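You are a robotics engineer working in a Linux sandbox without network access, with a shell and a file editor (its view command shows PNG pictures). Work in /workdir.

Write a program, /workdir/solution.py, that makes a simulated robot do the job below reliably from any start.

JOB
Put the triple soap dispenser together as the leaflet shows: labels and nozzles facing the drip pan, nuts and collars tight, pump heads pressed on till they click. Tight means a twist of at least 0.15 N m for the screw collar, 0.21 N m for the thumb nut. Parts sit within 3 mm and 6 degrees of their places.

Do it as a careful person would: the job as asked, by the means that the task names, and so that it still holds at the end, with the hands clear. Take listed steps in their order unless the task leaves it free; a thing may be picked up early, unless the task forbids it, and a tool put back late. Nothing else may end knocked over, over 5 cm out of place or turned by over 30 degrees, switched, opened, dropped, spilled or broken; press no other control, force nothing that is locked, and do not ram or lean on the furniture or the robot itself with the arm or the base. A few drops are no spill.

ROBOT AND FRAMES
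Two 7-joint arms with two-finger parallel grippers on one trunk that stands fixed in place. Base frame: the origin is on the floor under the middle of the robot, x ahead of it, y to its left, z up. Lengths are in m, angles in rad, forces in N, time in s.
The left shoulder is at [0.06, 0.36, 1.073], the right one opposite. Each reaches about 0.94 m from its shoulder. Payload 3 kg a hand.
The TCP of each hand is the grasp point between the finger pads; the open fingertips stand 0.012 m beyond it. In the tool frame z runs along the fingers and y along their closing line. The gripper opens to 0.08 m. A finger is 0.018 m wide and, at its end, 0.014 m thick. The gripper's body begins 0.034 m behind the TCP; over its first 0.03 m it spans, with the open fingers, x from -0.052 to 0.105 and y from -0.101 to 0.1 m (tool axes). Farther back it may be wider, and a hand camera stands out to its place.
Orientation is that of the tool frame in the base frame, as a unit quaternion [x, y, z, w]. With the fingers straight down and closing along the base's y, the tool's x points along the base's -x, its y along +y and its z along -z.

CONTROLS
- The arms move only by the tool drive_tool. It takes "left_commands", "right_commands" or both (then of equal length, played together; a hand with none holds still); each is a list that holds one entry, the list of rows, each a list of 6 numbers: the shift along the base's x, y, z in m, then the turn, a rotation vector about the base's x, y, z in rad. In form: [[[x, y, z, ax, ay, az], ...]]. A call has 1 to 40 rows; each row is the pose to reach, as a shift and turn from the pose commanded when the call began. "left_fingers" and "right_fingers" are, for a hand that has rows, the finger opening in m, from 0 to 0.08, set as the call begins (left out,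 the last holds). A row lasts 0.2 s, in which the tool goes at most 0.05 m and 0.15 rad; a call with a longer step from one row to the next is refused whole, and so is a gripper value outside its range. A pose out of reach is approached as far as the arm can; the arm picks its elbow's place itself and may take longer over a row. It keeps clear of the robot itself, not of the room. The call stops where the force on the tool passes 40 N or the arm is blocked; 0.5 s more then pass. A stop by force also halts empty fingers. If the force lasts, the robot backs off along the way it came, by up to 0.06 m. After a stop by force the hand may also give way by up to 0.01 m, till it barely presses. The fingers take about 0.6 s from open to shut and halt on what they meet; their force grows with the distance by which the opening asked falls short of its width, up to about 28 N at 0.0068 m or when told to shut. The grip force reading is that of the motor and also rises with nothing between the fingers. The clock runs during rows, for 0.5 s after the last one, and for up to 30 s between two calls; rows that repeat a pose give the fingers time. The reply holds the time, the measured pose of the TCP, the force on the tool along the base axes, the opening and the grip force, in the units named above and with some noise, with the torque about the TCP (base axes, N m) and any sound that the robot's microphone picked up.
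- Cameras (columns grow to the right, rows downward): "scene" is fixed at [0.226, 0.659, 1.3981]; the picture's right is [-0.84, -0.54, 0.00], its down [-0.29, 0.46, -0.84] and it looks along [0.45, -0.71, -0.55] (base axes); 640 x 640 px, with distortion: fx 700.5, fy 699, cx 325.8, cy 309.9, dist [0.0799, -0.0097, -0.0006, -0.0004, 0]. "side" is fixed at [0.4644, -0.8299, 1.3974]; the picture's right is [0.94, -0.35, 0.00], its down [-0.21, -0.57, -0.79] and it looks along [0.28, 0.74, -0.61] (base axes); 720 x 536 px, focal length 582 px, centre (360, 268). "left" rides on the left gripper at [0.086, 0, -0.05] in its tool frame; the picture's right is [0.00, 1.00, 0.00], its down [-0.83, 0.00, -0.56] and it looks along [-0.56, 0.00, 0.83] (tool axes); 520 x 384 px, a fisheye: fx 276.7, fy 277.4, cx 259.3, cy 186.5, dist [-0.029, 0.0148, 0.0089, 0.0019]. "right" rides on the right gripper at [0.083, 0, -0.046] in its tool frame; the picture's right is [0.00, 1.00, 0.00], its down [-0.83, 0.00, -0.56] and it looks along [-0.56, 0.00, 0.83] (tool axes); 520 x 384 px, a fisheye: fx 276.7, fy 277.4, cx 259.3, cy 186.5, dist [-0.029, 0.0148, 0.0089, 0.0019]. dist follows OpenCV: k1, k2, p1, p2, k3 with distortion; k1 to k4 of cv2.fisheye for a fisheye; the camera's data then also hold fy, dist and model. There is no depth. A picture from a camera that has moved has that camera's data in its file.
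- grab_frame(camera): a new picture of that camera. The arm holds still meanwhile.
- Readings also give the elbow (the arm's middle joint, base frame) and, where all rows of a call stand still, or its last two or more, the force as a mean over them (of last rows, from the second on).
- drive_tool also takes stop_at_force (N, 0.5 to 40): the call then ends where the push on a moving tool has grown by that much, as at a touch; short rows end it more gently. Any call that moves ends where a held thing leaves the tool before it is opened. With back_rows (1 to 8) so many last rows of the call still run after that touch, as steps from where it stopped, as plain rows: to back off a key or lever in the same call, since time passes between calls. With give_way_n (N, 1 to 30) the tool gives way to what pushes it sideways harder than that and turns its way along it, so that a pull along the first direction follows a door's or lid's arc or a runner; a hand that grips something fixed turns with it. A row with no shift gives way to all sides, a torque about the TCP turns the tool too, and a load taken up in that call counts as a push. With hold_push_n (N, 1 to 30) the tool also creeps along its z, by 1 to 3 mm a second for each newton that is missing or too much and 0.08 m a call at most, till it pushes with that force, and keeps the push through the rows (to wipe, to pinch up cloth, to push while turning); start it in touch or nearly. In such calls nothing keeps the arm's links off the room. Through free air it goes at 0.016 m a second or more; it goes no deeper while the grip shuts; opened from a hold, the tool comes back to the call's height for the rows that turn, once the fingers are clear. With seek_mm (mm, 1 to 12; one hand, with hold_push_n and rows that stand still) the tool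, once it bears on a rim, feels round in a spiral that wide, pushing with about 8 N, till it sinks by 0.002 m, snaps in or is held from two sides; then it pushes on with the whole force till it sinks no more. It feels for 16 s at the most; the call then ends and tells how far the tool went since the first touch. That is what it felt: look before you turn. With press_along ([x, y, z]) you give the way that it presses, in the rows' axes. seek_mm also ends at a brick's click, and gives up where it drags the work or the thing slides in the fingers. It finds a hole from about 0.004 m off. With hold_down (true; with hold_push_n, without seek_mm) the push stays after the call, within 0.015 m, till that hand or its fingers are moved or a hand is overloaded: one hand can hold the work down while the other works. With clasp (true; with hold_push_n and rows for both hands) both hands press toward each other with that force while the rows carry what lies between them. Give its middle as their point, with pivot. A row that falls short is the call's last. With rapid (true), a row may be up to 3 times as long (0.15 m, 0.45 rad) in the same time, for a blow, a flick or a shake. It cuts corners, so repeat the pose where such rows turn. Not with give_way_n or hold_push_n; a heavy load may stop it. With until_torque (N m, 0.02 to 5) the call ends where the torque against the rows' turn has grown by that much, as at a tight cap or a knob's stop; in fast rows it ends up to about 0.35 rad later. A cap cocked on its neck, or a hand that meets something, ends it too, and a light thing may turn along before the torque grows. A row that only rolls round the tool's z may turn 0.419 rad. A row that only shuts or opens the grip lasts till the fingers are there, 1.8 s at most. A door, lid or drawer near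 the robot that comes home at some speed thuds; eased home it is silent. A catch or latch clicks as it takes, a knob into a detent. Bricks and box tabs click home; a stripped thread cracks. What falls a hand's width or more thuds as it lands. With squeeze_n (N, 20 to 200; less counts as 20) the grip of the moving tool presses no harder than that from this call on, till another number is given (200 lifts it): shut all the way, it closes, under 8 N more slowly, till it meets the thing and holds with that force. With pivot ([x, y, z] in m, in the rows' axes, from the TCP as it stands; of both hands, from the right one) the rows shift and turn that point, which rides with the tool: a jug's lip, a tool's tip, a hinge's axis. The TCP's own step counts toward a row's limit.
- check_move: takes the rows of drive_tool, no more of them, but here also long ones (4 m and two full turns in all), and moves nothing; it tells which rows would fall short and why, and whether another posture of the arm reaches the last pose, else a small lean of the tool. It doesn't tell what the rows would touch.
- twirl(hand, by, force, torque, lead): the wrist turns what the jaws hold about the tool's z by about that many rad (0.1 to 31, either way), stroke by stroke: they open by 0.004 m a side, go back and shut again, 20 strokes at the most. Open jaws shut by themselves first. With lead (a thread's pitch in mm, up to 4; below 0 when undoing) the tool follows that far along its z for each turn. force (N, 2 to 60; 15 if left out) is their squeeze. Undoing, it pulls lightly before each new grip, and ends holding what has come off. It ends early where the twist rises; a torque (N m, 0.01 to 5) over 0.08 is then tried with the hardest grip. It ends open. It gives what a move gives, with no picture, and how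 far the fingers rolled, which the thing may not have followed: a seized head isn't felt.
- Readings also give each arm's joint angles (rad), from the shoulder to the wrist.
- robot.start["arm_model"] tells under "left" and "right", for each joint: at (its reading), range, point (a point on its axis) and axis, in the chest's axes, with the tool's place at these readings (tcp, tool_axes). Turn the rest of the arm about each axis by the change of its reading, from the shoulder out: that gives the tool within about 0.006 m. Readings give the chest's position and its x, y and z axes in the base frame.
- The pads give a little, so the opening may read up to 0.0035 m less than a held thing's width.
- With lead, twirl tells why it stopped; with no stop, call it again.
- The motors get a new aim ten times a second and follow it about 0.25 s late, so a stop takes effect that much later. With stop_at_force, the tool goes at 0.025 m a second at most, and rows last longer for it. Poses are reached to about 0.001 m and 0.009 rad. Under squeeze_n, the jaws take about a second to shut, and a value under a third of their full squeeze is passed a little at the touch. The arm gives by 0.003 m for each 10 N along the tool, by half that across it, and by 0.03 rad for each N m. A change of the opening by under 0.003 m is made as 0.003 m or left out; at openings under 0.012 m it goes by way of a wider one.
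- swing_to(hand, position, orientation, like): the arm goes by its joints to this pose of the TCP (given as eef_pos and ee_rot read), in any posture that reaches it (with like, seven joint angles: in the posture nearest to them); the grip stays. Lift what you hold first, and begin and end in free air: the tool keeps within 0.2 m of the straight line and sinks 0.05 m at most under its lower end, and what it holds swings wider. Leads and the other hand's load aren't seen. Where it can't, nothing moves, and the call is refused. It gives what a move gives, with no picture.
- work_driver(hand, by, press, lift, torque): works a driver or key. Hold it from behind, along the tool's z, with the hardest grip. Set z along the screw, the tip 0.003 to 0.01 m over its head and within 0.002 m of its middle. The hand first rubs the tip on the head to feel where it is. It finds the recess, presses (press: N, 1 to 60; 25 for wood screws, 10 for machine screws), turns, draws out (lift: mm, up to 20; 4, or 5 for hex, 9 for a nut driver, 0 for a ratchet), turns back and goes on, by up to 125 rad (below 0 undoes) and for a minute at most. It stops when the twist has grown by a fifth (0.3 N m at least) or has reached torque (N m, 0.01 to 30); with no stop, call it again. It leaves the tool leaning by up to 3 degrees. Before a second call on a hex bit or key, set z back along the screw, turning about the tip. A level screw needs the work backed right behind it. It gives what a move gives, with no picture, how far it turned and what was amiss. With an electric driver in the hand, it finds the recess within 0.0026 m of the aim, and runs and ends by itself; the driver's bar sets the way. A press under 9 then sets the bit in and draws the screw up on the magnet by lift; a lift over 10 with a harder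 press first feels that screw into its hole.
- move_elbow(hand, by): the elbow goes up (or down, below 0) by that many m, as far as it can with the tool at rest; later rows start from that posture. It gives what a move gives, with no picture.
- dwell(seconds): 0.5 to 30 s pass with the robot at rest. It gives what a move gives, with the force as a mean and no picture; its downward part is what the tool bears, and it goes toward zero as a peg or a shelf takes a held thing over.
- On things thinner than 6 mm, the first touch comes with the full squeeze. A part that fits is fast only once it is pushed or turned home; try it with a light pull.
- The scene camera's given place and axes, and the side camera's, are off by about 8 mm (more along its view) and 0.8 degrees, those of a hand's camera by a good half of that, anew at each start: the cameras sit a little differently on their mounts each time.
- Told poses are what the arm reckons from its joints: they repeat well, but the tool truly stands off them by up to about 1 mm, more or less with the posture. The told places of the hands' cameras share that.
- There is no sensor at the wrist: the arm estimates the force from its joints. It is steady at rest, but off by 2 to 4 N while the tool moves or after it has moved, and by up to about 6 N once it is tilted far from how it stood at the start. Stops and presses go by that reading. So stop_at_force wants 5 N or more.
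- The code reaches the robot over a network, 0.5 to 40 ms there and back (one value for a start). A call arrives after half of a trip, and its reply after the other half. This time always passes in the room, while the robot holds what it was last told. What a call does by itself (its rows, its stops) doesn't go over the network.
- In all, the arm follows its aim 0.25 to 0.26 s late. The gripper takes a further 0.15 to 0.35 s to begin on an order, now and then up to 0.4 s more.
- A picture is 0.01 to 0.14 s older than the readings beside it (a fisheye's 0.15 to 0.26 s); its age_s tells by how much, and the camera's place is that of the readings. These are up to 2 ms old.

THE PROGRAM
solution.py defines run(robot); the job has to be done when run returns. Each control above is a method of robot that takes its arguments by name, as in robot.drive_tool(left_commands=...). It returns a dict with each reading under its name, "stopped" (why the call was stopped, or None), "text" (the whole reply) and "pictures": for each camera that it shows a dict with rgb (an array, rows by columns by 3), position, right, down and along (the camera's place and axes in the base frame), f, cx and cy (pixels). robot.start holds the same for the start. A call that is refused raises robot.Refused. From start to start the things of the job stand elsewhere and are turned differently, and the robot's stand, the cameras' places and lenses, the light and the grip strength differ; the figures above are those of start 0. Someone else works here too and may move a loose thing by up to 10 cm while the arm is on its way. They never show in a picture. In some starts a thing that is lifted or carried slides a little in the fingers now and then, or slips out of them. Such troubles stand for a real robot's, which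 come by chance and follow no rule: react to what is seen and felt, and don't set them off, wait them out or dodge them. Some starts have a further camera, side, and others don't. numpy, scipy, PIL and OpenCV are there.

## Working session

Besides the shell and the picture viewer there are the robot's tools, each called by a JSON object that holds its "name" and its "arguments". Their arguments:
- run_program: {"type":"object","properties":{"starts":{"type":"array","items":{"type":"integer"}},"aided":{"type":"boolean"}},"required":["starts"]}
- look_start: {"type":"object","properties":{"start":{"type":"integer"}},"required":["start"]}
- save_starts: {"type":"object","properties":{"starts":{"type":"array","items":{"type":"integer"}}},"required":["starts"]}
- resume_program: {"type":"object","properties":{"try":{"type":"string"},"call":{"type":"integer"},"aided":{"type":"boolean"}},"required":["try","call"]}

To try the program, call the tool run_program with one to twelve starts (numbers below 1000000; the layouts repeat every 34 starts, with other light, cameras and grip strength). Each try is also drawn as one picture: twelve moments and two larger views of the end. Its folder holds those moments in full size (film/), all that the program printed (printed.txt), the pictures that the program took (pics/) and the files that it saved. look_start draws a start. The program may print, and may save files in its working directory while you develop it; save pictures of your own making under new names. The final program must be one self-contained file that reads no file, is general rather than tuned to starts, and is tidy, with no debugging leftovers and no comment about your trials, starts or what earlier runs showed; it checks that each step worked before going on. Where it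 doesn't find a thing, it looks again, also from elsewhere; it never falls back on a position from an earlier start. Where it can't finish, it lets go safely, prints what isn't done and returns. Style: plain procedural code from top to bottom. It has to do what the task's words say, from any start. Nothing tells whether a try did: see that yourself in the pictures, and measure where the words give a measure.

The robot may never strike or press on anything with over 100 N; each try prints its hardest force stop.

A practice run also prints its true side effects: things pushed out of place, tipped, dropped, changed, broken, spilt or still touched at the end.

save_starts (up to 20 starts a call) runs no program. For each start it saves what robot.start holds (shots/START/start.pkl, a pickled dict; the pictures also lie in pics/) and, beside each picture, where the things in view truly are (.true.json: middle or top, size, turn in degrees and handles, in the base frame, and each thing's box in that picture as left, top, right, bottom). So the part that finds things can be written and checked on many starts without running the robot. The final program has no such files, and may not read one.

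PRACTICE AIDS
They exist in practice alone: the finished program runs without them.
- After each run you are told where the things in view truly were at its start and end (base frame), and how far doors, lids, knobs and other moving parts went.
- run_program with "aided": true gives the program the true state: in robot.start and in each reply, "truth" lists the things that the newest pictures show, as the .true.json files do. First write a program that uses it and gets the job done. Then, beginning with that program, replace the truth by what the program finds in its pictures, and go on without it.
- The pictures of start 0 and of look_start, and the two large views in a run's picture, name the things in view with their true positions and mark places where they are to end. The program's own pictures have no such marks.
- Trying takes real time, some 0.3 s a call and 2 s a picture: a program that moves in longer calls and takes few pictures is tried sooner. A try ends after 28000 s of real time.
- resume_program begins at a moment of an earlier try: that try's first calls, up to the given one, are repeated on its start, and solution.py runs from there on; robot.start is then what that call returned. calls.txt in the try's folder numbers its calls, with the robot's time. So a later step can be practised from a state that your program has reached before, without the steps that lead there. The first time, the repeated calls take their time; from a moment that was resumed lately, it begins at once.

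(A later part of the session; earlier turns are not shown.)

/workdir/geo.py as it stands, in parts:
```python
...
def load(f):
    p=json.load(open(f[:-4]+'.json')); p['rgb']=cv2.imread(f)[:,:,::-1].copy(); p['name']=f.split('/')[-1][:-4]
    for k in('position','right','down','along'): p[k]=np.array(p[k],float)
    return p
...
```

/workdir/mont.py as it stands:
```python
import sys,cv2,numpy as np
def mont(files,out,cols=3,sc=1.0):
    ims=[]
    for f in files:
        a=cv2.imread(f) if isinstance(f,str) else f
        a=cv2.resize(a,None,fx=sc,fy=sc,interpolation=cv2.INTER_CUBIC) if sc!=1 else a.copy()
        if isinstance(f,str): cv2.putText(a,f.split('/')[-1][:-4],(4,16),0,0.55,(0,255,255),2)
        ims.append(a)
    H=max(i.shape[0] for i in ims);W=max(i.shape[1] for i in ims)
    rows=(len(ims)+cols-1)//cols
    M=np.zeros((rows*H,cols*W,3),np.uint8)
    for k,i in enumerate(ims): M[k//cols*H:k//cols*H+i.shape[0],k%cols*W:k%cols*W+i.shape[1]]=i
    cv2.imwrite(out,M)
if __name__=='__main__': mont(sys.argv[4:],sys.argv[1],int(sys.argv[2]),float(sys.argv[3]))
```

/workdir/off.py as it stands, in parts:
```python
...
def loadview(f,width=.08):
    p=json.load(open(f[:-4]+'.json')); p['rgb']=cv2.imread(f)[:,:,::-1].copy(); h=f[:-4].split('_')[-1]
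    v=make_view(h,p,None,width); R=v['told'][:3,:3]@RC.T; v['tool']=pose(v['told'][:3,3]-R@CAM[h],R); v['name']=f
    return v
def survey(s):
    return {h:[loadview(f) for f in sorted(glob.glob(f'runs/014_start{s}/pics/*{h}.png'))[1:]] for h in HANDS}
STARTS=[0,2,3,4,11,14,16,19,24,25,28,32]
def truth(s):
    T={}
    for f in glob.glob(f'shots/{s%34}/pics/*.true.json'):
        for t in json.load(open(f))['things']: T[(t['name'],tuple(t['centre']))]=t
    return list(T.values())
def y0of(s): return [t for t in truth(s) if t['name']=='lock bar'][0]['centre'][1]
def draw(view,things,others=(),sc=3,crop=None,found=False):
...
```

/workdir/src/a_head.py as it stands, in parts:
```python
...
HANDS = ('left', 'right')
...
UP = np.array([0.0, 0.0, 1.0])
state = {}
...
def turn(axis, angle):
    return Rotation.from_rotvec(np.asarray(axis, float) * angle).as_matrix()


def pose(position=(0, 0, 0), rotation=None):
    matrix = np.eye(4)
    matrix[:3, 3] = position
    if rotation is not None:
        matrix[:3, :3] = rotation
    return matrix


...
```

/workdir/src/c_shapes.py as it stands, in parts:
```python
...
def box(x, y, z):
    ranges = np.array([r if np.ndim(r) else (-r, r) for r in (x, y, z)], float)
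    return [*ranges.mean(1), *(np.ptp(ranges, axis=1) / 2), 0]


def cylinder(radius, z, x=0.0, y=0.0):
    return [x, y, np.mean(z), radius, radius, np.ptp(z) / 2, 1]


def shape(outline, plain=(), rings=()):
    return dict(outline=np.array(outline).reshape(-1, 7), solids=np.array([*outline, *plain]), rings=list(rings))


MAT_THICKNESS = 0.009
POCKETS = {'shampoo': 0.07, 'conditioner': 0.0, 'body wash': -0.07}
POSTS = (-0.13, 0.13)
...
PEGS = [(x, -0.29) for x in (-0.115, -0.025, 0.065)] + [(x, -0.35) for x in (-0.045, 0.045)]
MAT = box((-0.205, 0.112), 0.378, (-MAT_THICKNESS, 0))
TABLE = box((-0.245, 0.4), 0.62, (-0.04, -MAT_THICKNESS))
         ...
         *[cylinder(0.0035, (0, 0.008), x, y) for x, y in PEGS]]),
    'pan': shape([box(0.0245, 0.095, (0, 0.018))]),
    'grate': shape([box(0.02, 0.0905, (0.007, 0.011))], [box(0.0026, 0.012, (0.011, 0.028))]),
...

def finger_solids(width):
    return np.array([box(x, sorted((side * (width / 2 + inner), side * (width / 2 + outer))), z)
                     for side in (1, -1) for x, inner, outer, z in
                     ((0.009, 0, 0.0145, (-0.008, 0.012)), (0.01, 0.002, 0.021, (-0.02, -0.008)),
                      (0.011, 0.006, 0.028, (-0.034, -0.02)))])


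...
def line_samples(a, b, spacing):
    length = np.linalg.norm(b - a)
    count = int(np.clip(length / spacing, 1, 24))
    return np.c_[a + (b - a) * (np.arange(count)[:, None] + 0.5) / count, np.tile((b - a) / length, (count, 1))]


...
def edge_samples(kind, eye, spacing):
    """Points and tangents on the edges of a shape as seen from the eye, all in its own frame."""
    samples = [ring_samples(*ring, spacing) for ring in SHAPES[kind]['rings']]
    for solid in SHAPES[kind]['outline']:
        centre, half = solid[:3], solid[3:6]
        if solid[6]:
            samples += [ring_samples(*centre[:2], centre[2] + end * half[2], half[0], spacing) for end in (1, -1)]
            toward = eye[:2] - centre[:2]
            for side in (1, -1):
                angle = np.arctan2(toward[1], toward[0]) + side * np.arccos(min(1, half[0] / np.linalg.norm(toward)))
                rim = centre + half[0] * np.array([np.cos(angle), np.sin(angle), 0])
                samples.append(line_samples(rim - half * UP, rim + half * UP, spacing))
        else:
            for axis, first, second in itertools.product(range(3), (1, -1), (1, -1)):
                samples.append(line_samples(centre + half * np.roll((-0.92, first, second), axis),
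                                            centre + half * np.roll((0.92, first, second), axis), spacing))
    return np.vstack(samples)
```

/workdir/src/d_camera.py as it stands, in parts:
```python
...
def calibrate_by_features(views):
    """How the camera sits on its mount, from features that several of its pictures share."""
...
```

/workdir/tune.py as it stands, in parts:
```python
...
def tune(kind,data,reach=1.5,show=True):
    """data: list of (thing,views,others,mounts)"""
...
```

```bash
cd /workdir && python3 - <<'EOF'
import re
s=open('src/c_shapes.py').read()
a=s.index("MAT = box"); b=s.index("    'pan': shape")
s=s[:a]+'''MAT = box((-0.2045, 0.1135), 0.379, (-MAT_THICKNESS, 0))
TABLE = box((-0.245, 0.4), 0.62, (-0.04, -MAT_THICKNESS))
PLATE = box((-0.095, 0.035), 0.15, (0, 0.0115))

# The station's frame lies on the mat under the middle pocket, with x away from the drip pan.
SHAPES = {
    'station': shape(
        [top_of(PLATE), box(0.031, 0.105, (0.0135, 0.034)), top_of(MAT), box((-0.146, 0.055), (-0.241, -0.205), (0.097, 0.1045)),
         *[cylinder(0.006, (0.0125, 0.105), y=y) for y in POSTS],
         *[cylinder(0.0035, (0.105, 0.1257), y=y) for y in POSTS]],
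        [PLATE, MAT, TABLE, *[box((x, x + 0.01), (-0.241, -0.205), (0, 0.097)) for x in (-0.146, 0.045)],
         *[box((-0.185, -0.135), (y - 0.0035, y + 0.0035), (0, 0.01)) for y in (-0.169, -0.059)],
         *[box((0.058, 0.108), (y - 0.0035, y + 0.0035), (0, 0.012)) for y in (-0.1, 0.1)],
         *[cylinder(0.0035, (0, 0.008), x, y) for x, y in PEGS]]),
'''+s[b:]
s=s.replace('''def shape(outline''','''def top_of(solid):
    return [*solid[:2], solid[2] + solid[5], *solid[3:5], 0, solid[6]]


def shape(outline''')
s=s.replace('''            for axis, first, second in itertools.product(range(3), (1, -1), (1, -1)):
                samples.append(line_samples(centre + half * np.roll((-0.92, first, second), axis),
                                            centre + half * np.roll((0.92, first, second), axis), spacing))
''','''            for axis, first, second in itertools.product(range(3), (1, -1), (1, -1)):
                a, b = (np.roll((end, first, second), axis) for end in (-0.92, 0.92))
                if half[2] or a[2] == 1:
                    samples.append(line_samples(centre + half * a, centre + half * b, spacing))
''')
open('src/c_shapes.py','w').write(s)
EOF
cat >> off.py <<'EOF'
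KIND={'flask':'flask','pump':'pump','bar':'bar','pan':'pan','grate':'grate','collar':'collar','head':'head','nut':'nut'}
MID={'flask':(0,0,.058),'pump':(0,0,-.035),'bar':(0,0,.003),'pan':(0,0,.009),'grate':(0,0,.014),'collar':(0,0,.0085),'head':(-.02,0,.01),'nut':(0,0,.0085)}
def true_thing(t,dy=np.zeros(3)):
    k=t['name'].split()[-1]; R=turn(UP,np.radians(t['yaw']+90))
    return dict(kind=k,name=t['name'].replace(' flask','') if k=='flask' else k,pose=pose(np.array(t['centre'])-R@MID[k]+dy,R),tilt=t['tilt'])
def setup(s):
    C=pickle.load(open('v/cal2.pkl','rb'))
    for h in HANDS: state['mount'][h]=C[s,h][1]
    return {h:dict(kind='station',pose=C[s,h][2]) for h in HANDS}
EOF
cat > t3.py <<'EOF'
from tune import *
D={}
for s in STARTS:
    V=survey(s); st=setup(s); y0=y0of(s)
    for h in HANDS:
        F=st[h]['pose']@np.linalg.inv(pose((.765,y0,.749)))
        TT=[true_thing(t) for t in truth(s)]
        for t in TT: t['pose']=F@t['pose']; t['true']=t['pose'].copy()
        for t in TT:
            if t['tilt'] or (t['kind']!='bar' and (t['pose'][1,3]>y0)!=(h=='left')): continue
            vs=[v for v in V[h] if np.linalg.norm(v['told'][:3,3]-t['pose'][:3,3])<.4]
            D.setdefault(t['kind'],[]).append((t,vs,[st[h]]+[o for o in TT if o is not t and o['tilt']<20],dict(state['mount'])))
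for k,d in D.items():
    for it in range(3):
        Q=[]
        for t,vs,o,m in d:
            state['mount'].update(m); t['pose']=t['true'].copy(); q=fit(t,vs,o,[.002,.002,1e-5,1e-5,1e-5,.03],(2,1.5))
            E=np.linalg.inv(t['true'])@t['pose']; Q.append([q,*E[:2,3]*1e3,np.degrees(E[1,0])])
        Q=np.array(Q)
        if it!=1: print(k,len(d),'q,dx,dy,dyaw mean',Q.mean(0).round(2),'sd',Q.std(0).round(2),'minq',Q[:,0].min().round(2))
        tune(k,d,show=it==2)
EOF
python3 t3.py
```

```text
flask 24 q,dx,dy,dyaw mean [ 0.49 -0.06  0.03  0.19] sd [0.06 0.25 0.25 0.92] minq 0.36
flask 24 q,dx,dy,dyaw mean [ 0.65  0.04 -0.01  0.06] sd [0.07 0.32 0.3  0.56] minq 0.45
   box (-0.0232,0.0231) (-0.0234,0.0234) (0.0002,0.0910) n 4319 med 0.43
   cyl r 0.0128 z 0.0929 0.1168 at 0.0000 -0.0001 n 1579 med 0.37
   ring [0.     0.     0.1159 0.0091]
bar 24 q,dx,dy,dyaw mean [ 0.79 -0.14 -0.16  0.  ] sd [0.07 0.24 0.13 0.08] minq 0.65
bar 24 q,dx,dy,dyaw mean [ 0.96 -0.15 -0.16 -0.04] sd [0.02 0.12 0.14 0.04] minq 0.92
   box (-0.0226,0.0219) (-0.1453,0.1453) (0.0061,0.0064) n 5186 med 0.15
   ring [0.     0.07   0.     0.0141]
   ring [0.     0.     0.     0.0141]
   ring [ 0.     -0.07    0.      0.0141]
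   ring [ 0.     -0.13    0.      0.0041]
   ring [0.     0.13   0.     0.0041]
   ring [0.     0.07   0.006  0.0139]
   ring [0.     0.     0.0061 0.0138]
   ring [ 0.     -0.07    0.006   0.0139]
   ring [ 0.     -0.13    0.0063  0.0038]
   ring [0.     0.13   0.0061 0.0038]
pan 8 q,dx,dy,dyaw mean [ 0.75 -0.29  0.04  0.03] sd [0.09 0.32 0.1  0.23] minq 0.54
pan 8 q,dx,dy,dyaw mean [ 0.85 -0.3  -0.01  0.  ] sd [0.07 0.35 0.09 0.21] minq 0.71
   box (-0.0251,0.0248) (-0.0953,0.0953) (0.0002,0.0177) n 1705 med 0.24
collar 36 q,dx,dy,dyaw mean [ 0.69 -0.02  0.13  0.02] sd [0.11 0.25 0.25 0.09] minq 0.46
collar 36 q,dx,dy,dyaw mean [ 0.88 -0.04  0.09  0.02] sd [0.06 0.21 0.22 0.11] minq 0.74
   cyl r 0.0180 z -0.0000 0.0169 at -0.0000 0.0000 n 2473 med 0.26
   ring [0.     0.     0.0179 0.0067]
pump 36 q,dx,dy,dyaw mean [ 0.6  -0.31 -0.33  0.  ] sd [0.04 0.13 0.12 0.  ] minq 0.5
pump 36 q,dx,dy,dyaw mean [ 0.75 -0.33 -0.32 -0.  ] sd [0.04 0.12 0.1  0.01] minq 0.69
   cyl r 0.0037 z 0.0195 0.0301 at -0.0000 0.0001 n 3042 med 0.32
   cyl r 0.0068 z 0.0031 0.0186 at -0.0000 0.0000 n 3077 med 0.29
   cyl r 0.0127 z 0.0000 0.0033 at -0.0001 -0.0000 n 2781 med 0.17
   cyl r 0.0073 z -0.0268 0.0000 at -0.0000 0.0002 n 440 med 0.44
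   cyl r 0.0021 z -0.0978 -0.0372 at 0.0001 -0.0003 n 4333 med 0.39
grate 12 q,dx,dy,dyaw mean [ 0.75 -0.35 -0.48 -0.  ] sd [0.03 0.06 0.08 0.05] minq 0.71
grate 12 q,dx,dy,dyaw mean [ 0.93 -0.32 -0.5   0.01] sd [0.03 0.05 0.07 0.05] minq 0.88
   box (-0.0199,0.0197) (-0.0903,0.0901) (0.0104,0.0104) n 6128 med 0.17
head 35 q,dx,dy,dyaw mean [ 0.68 -0.03 -0.14  0.03] sd [0.06 0.44 0.44 0.32] minq 0.53
head 35 q,dx,dy,dyaw mean [ 0.74 -0.07 -0.18  0.03] sd [0.05 0.48 0.41 0.31] minq 0.6
   cyl r 0.0101 z 0.0001 0.0160 at -0.0000 0.0001 n 108 med 0.19
   cyl r 0.0121 z 0.0167 0.0192 at -0.0002 0.0000 n 1925 med 0.28
   box (-0.0516,-0.0120) (-0.0043,0.0042) (0.0143,0.0197) n 2327 med 0.35
nut 12 q,dx,dy,dyaw mean [ 0.63 -0.09  0.03 -0.  ] sd [0.05 0.33 0.42 0.  ] minq 0.54
nut 12 q,dx,dy,dyaw mean [ 0.79 -0.04  0.03 -0.  ] sd [0.04 0.35 0.44 0.  ] minq 0.71
   cyl r 0.0139 z 0.0073 0.0177 at -0.0000 0.0000 n 887 med 0.32
   ring [0.     0.     0.017  0.0041]
```

```bash
cd /workdir && python3 - <<'EOF'
s=open('src/c_shapes.py').read()
a=s.index("    'pan': shape"); b=s.index("def finger_solids")
s=s[:a]+'''    'pan': shape([box(0.0248, 0.0952, (0, 0.0177))]),
    'grate': shape([box(0.0198, 0.0902, (0.0105, 0.0105))], [box(0.0198, 0.0902, (0, 0.0105)), box(0.0026, 0.012, (0.01, 0.028))]),
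    'flask': shape([box(0.0234, 0.0234, (0, 0.0912)), cylinder(0.0128, (0.093, 0.1163))], rings=[(0, 0, 0.116, 0.0091)]),
    'bar': shape([box(0.0222, 0.1452, (0.0061, 0.0061))], [box(0.0222, 0.1452, (0, 0.006))],
                 [(0, y, 0.0061, 0.0139) for y in POCKETS.values()] + [(0, y, 0.0061, 0.0038) for y in POSTS]),
    'nut': shape([cylinder(0.0139, (0.007, 0.0175))], [cylinder(0.008, (0, 0.007))], [(0, 0, 0.0172, 0.0041)]),
    'pump': shape([cylinder(0.0038, (0.0185, 0.03)), cylinder(0.0069, (0.003, 0.0185)), cylinder(0.0127, (0, 0.003)),
                   cylinder(0.0074, (-0.027, 0)), cylinder(0.0022, (-0.1, -0.037))]),
    'collar': shape([cylinder(0.0179, (0, 0.017))], rings=[(0, 0, 0.0175, 0.007)]),
    'head': shape([cylinder(0.01, (0, 0.016)), cylinder(0.012, (0.0163, 0.0195)), box((-0.0517, -0.012), 0.0042, (0.014, 0.0195))],
                  [cylinder(0.0025, (0.01, 0.014), x=-0.047)]),
}


'''+s[b:]
open('src/c_shapes.py','w').write(s)
EOF
cat > t4.py <<'EOF'
from off import *
L=lambda r,n,w=.08:loadview(f'runs/{r}/pics/{n}.png',w)
a,b='010_start22','012_start22'
V={'left':[loadview(f) for f in sorted(glob.glob(f'runs/{a}/pics/*left.png'))],'right':[loadview(f) for f in sorted(glob.glob(f'runs/{a}/pics/*right.png')+glob.glob(f'runs/{b}/pics/*right.png'))]}
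ST={}
for h in HANDS:
    state['mount'][h]=calibrate_by_features(V[h]); st=dict(kind='station',pose=pose((.765,0,.749)))
    print(fit(st,V[h],[],[.003,.003,1e-5,1e-5,1e-5,.005],(5,3,2,1.5,1.5),frame=st['pose'],with_mount=True),st['pose'][:3,3],state['mount'][h]); ST[h]=st
pickle.dump((state['mount'],ST),open('v/cal22.pkl','wb'))
ims=[]
def show(v,k,P,fr=None,sp=[.002,.002,.001,.03,.03,.03],crop=460):
    t=dict(kind=k,pose=P); q=fit(t,[v],[],sp,(4,3,2,1.5)); print(k,round(q,2),t['pose'][:3,3],Rotation.from_matrix(t['pose'][:3,:3]).as_rotvec(degrees=True).round(1))
    ims.append(draw(v,[t],sc=3,crop=crop))
show(L(a,'031_left',.04),'flask',pose((.765,0,.761)))
show(L(a,'116_left',.054),'flask',pose((.765,0,.761)))
show(L(a,'089_left',.055),'collar',pose((.675,.319,.749)))
show(L(a,'108_left',.0353),'collar',pose((.765,0,.9147)))
show(L(a,'044_right',.03),'pump',pose((.654,-.223,.853)))
show(L(a,'069_right',.013),'pump',pose((.765,0,.9225)))
show(L(b,'141_right'),'head',pose((.74,-.29,.749)))
show(L(b,'141_right'),'nut',pose((.692,-.34,.749)))
show(L(b,'189_right',.024),'head',pose((.765,0,.9195),turn((0,1,0),-.21)))
v=L(b,'215_right',.04); SHAPES['f']=shape(finger_solids(.04)); v['width']=.5; ims.append(draw(v,[dict(kind='f',pose=v['tool'])],sc=2)[308:768,290:750])
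v=L(b,'141_right'); SHAPES['f']=shape(finger_solids(.08)); v['width']=.5; ims.append(draw(v,[dict(kind='f',pose=v['tool'])],sc=2)[308:768,60:520])
show(L(b,'146_right',.063),'nut',pose((.692,-.34,.749)),crop=460)
mont(ims,'v/a.png',4)
EOF
python3 t4.py
```

```text
0.6937901498929336 [0.7654 0.0001 0.749 ] [ 0.0011 -0.0002 -0.0025 -0.01   -0.0006 -0.0029]
0.6751753702260327 [ 0.7657 -0.0007  0.749 ] [ 0.0074  0.0019  0.0004 -0.0006  0.0074 -0.0022]
flask 0.61 [ 0.7634 -0.0002  0.7609] [ 0.   0.7 -0.3]
flask 0.51 [0.7646 0.0008 0.7608] [ 0.1  0.6 -0.4]
collar 0.71 [0.6763 0.319  0.7489] [-0.9 -1.1  0. ]
collar 0.58 [ 0.7662 -0.0009  0.9145] [-0.8 -1.2  0. ]
pump 0.46 [ 0.6542 -0.2234  0.8531] [ 0.1 -0.  -0. ]
pump 0.44 [ 0.7643 -0.0011  0.9226] [-0.3  1.1  0. ]
head 0.67 [ 0.7409 -0.2897  0.7494] [ 1.  -0.7  0.2]
nut 0.64 [ 0.6923 -0.3404  0.7489] [ 0.7  0.5 -0. ]
head 0.6 [ 0.7647 -0.0006  0.9208] [  0.1 -12.5  -1.2]
nut 0.6 [ 0.6925 -0.3412  0.7494] [-0.7 -0.5 -0. ]
```

View /workdir/v/a.png

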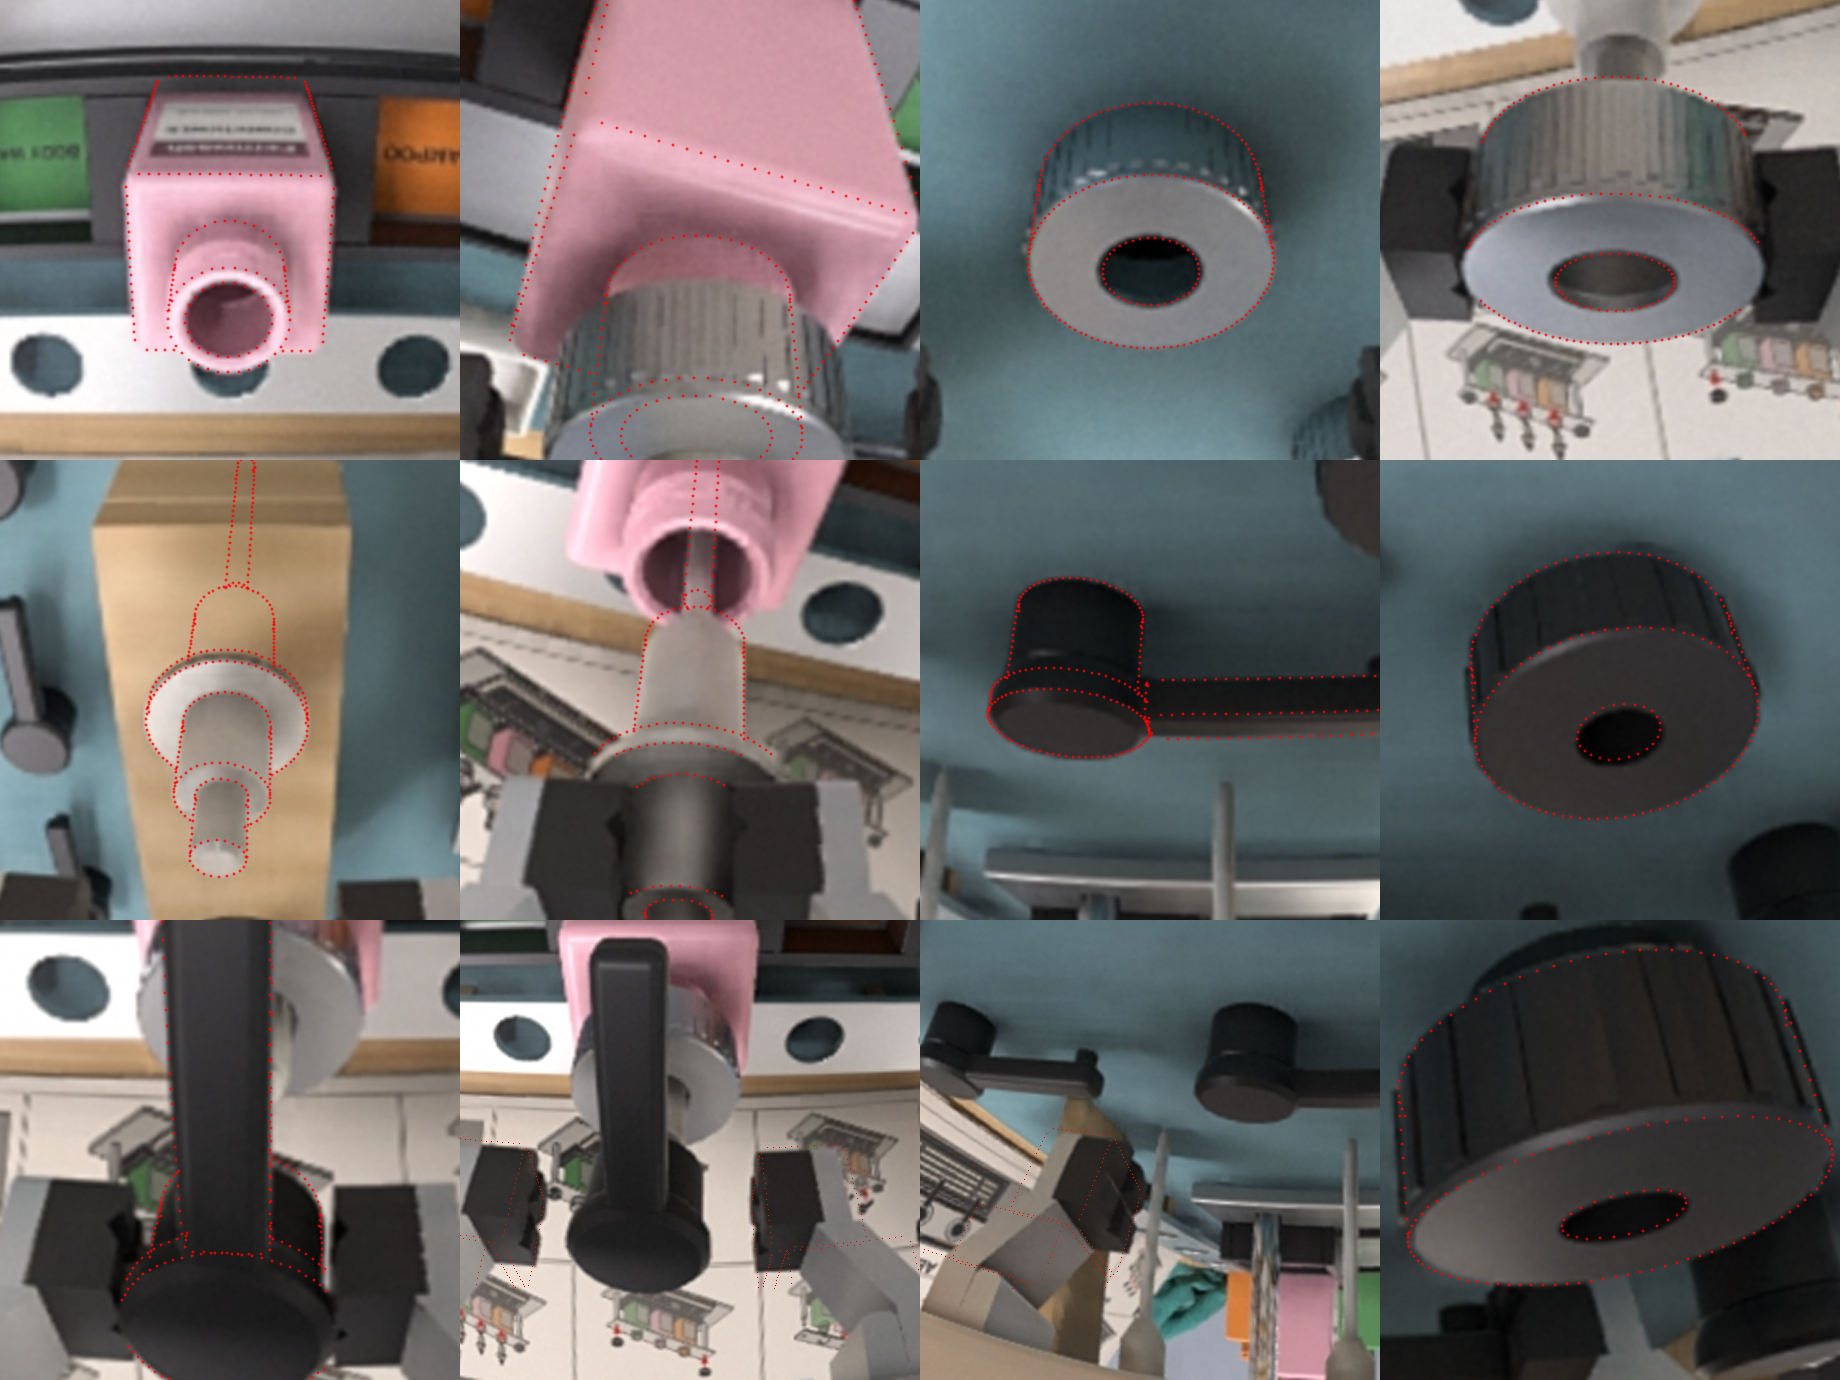

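```bash
cd /workdir; ls; ls src
```

```text
e.py
geo.py
lib0.py
mont.py
off.py
pics
runs
shots
solution.py
src
start0
summ.py
t1.py
t2.py
t3.py
t4.py
tune.py
v
a_head.py
b_move.py
c_shapes.py
d_camera.py
```

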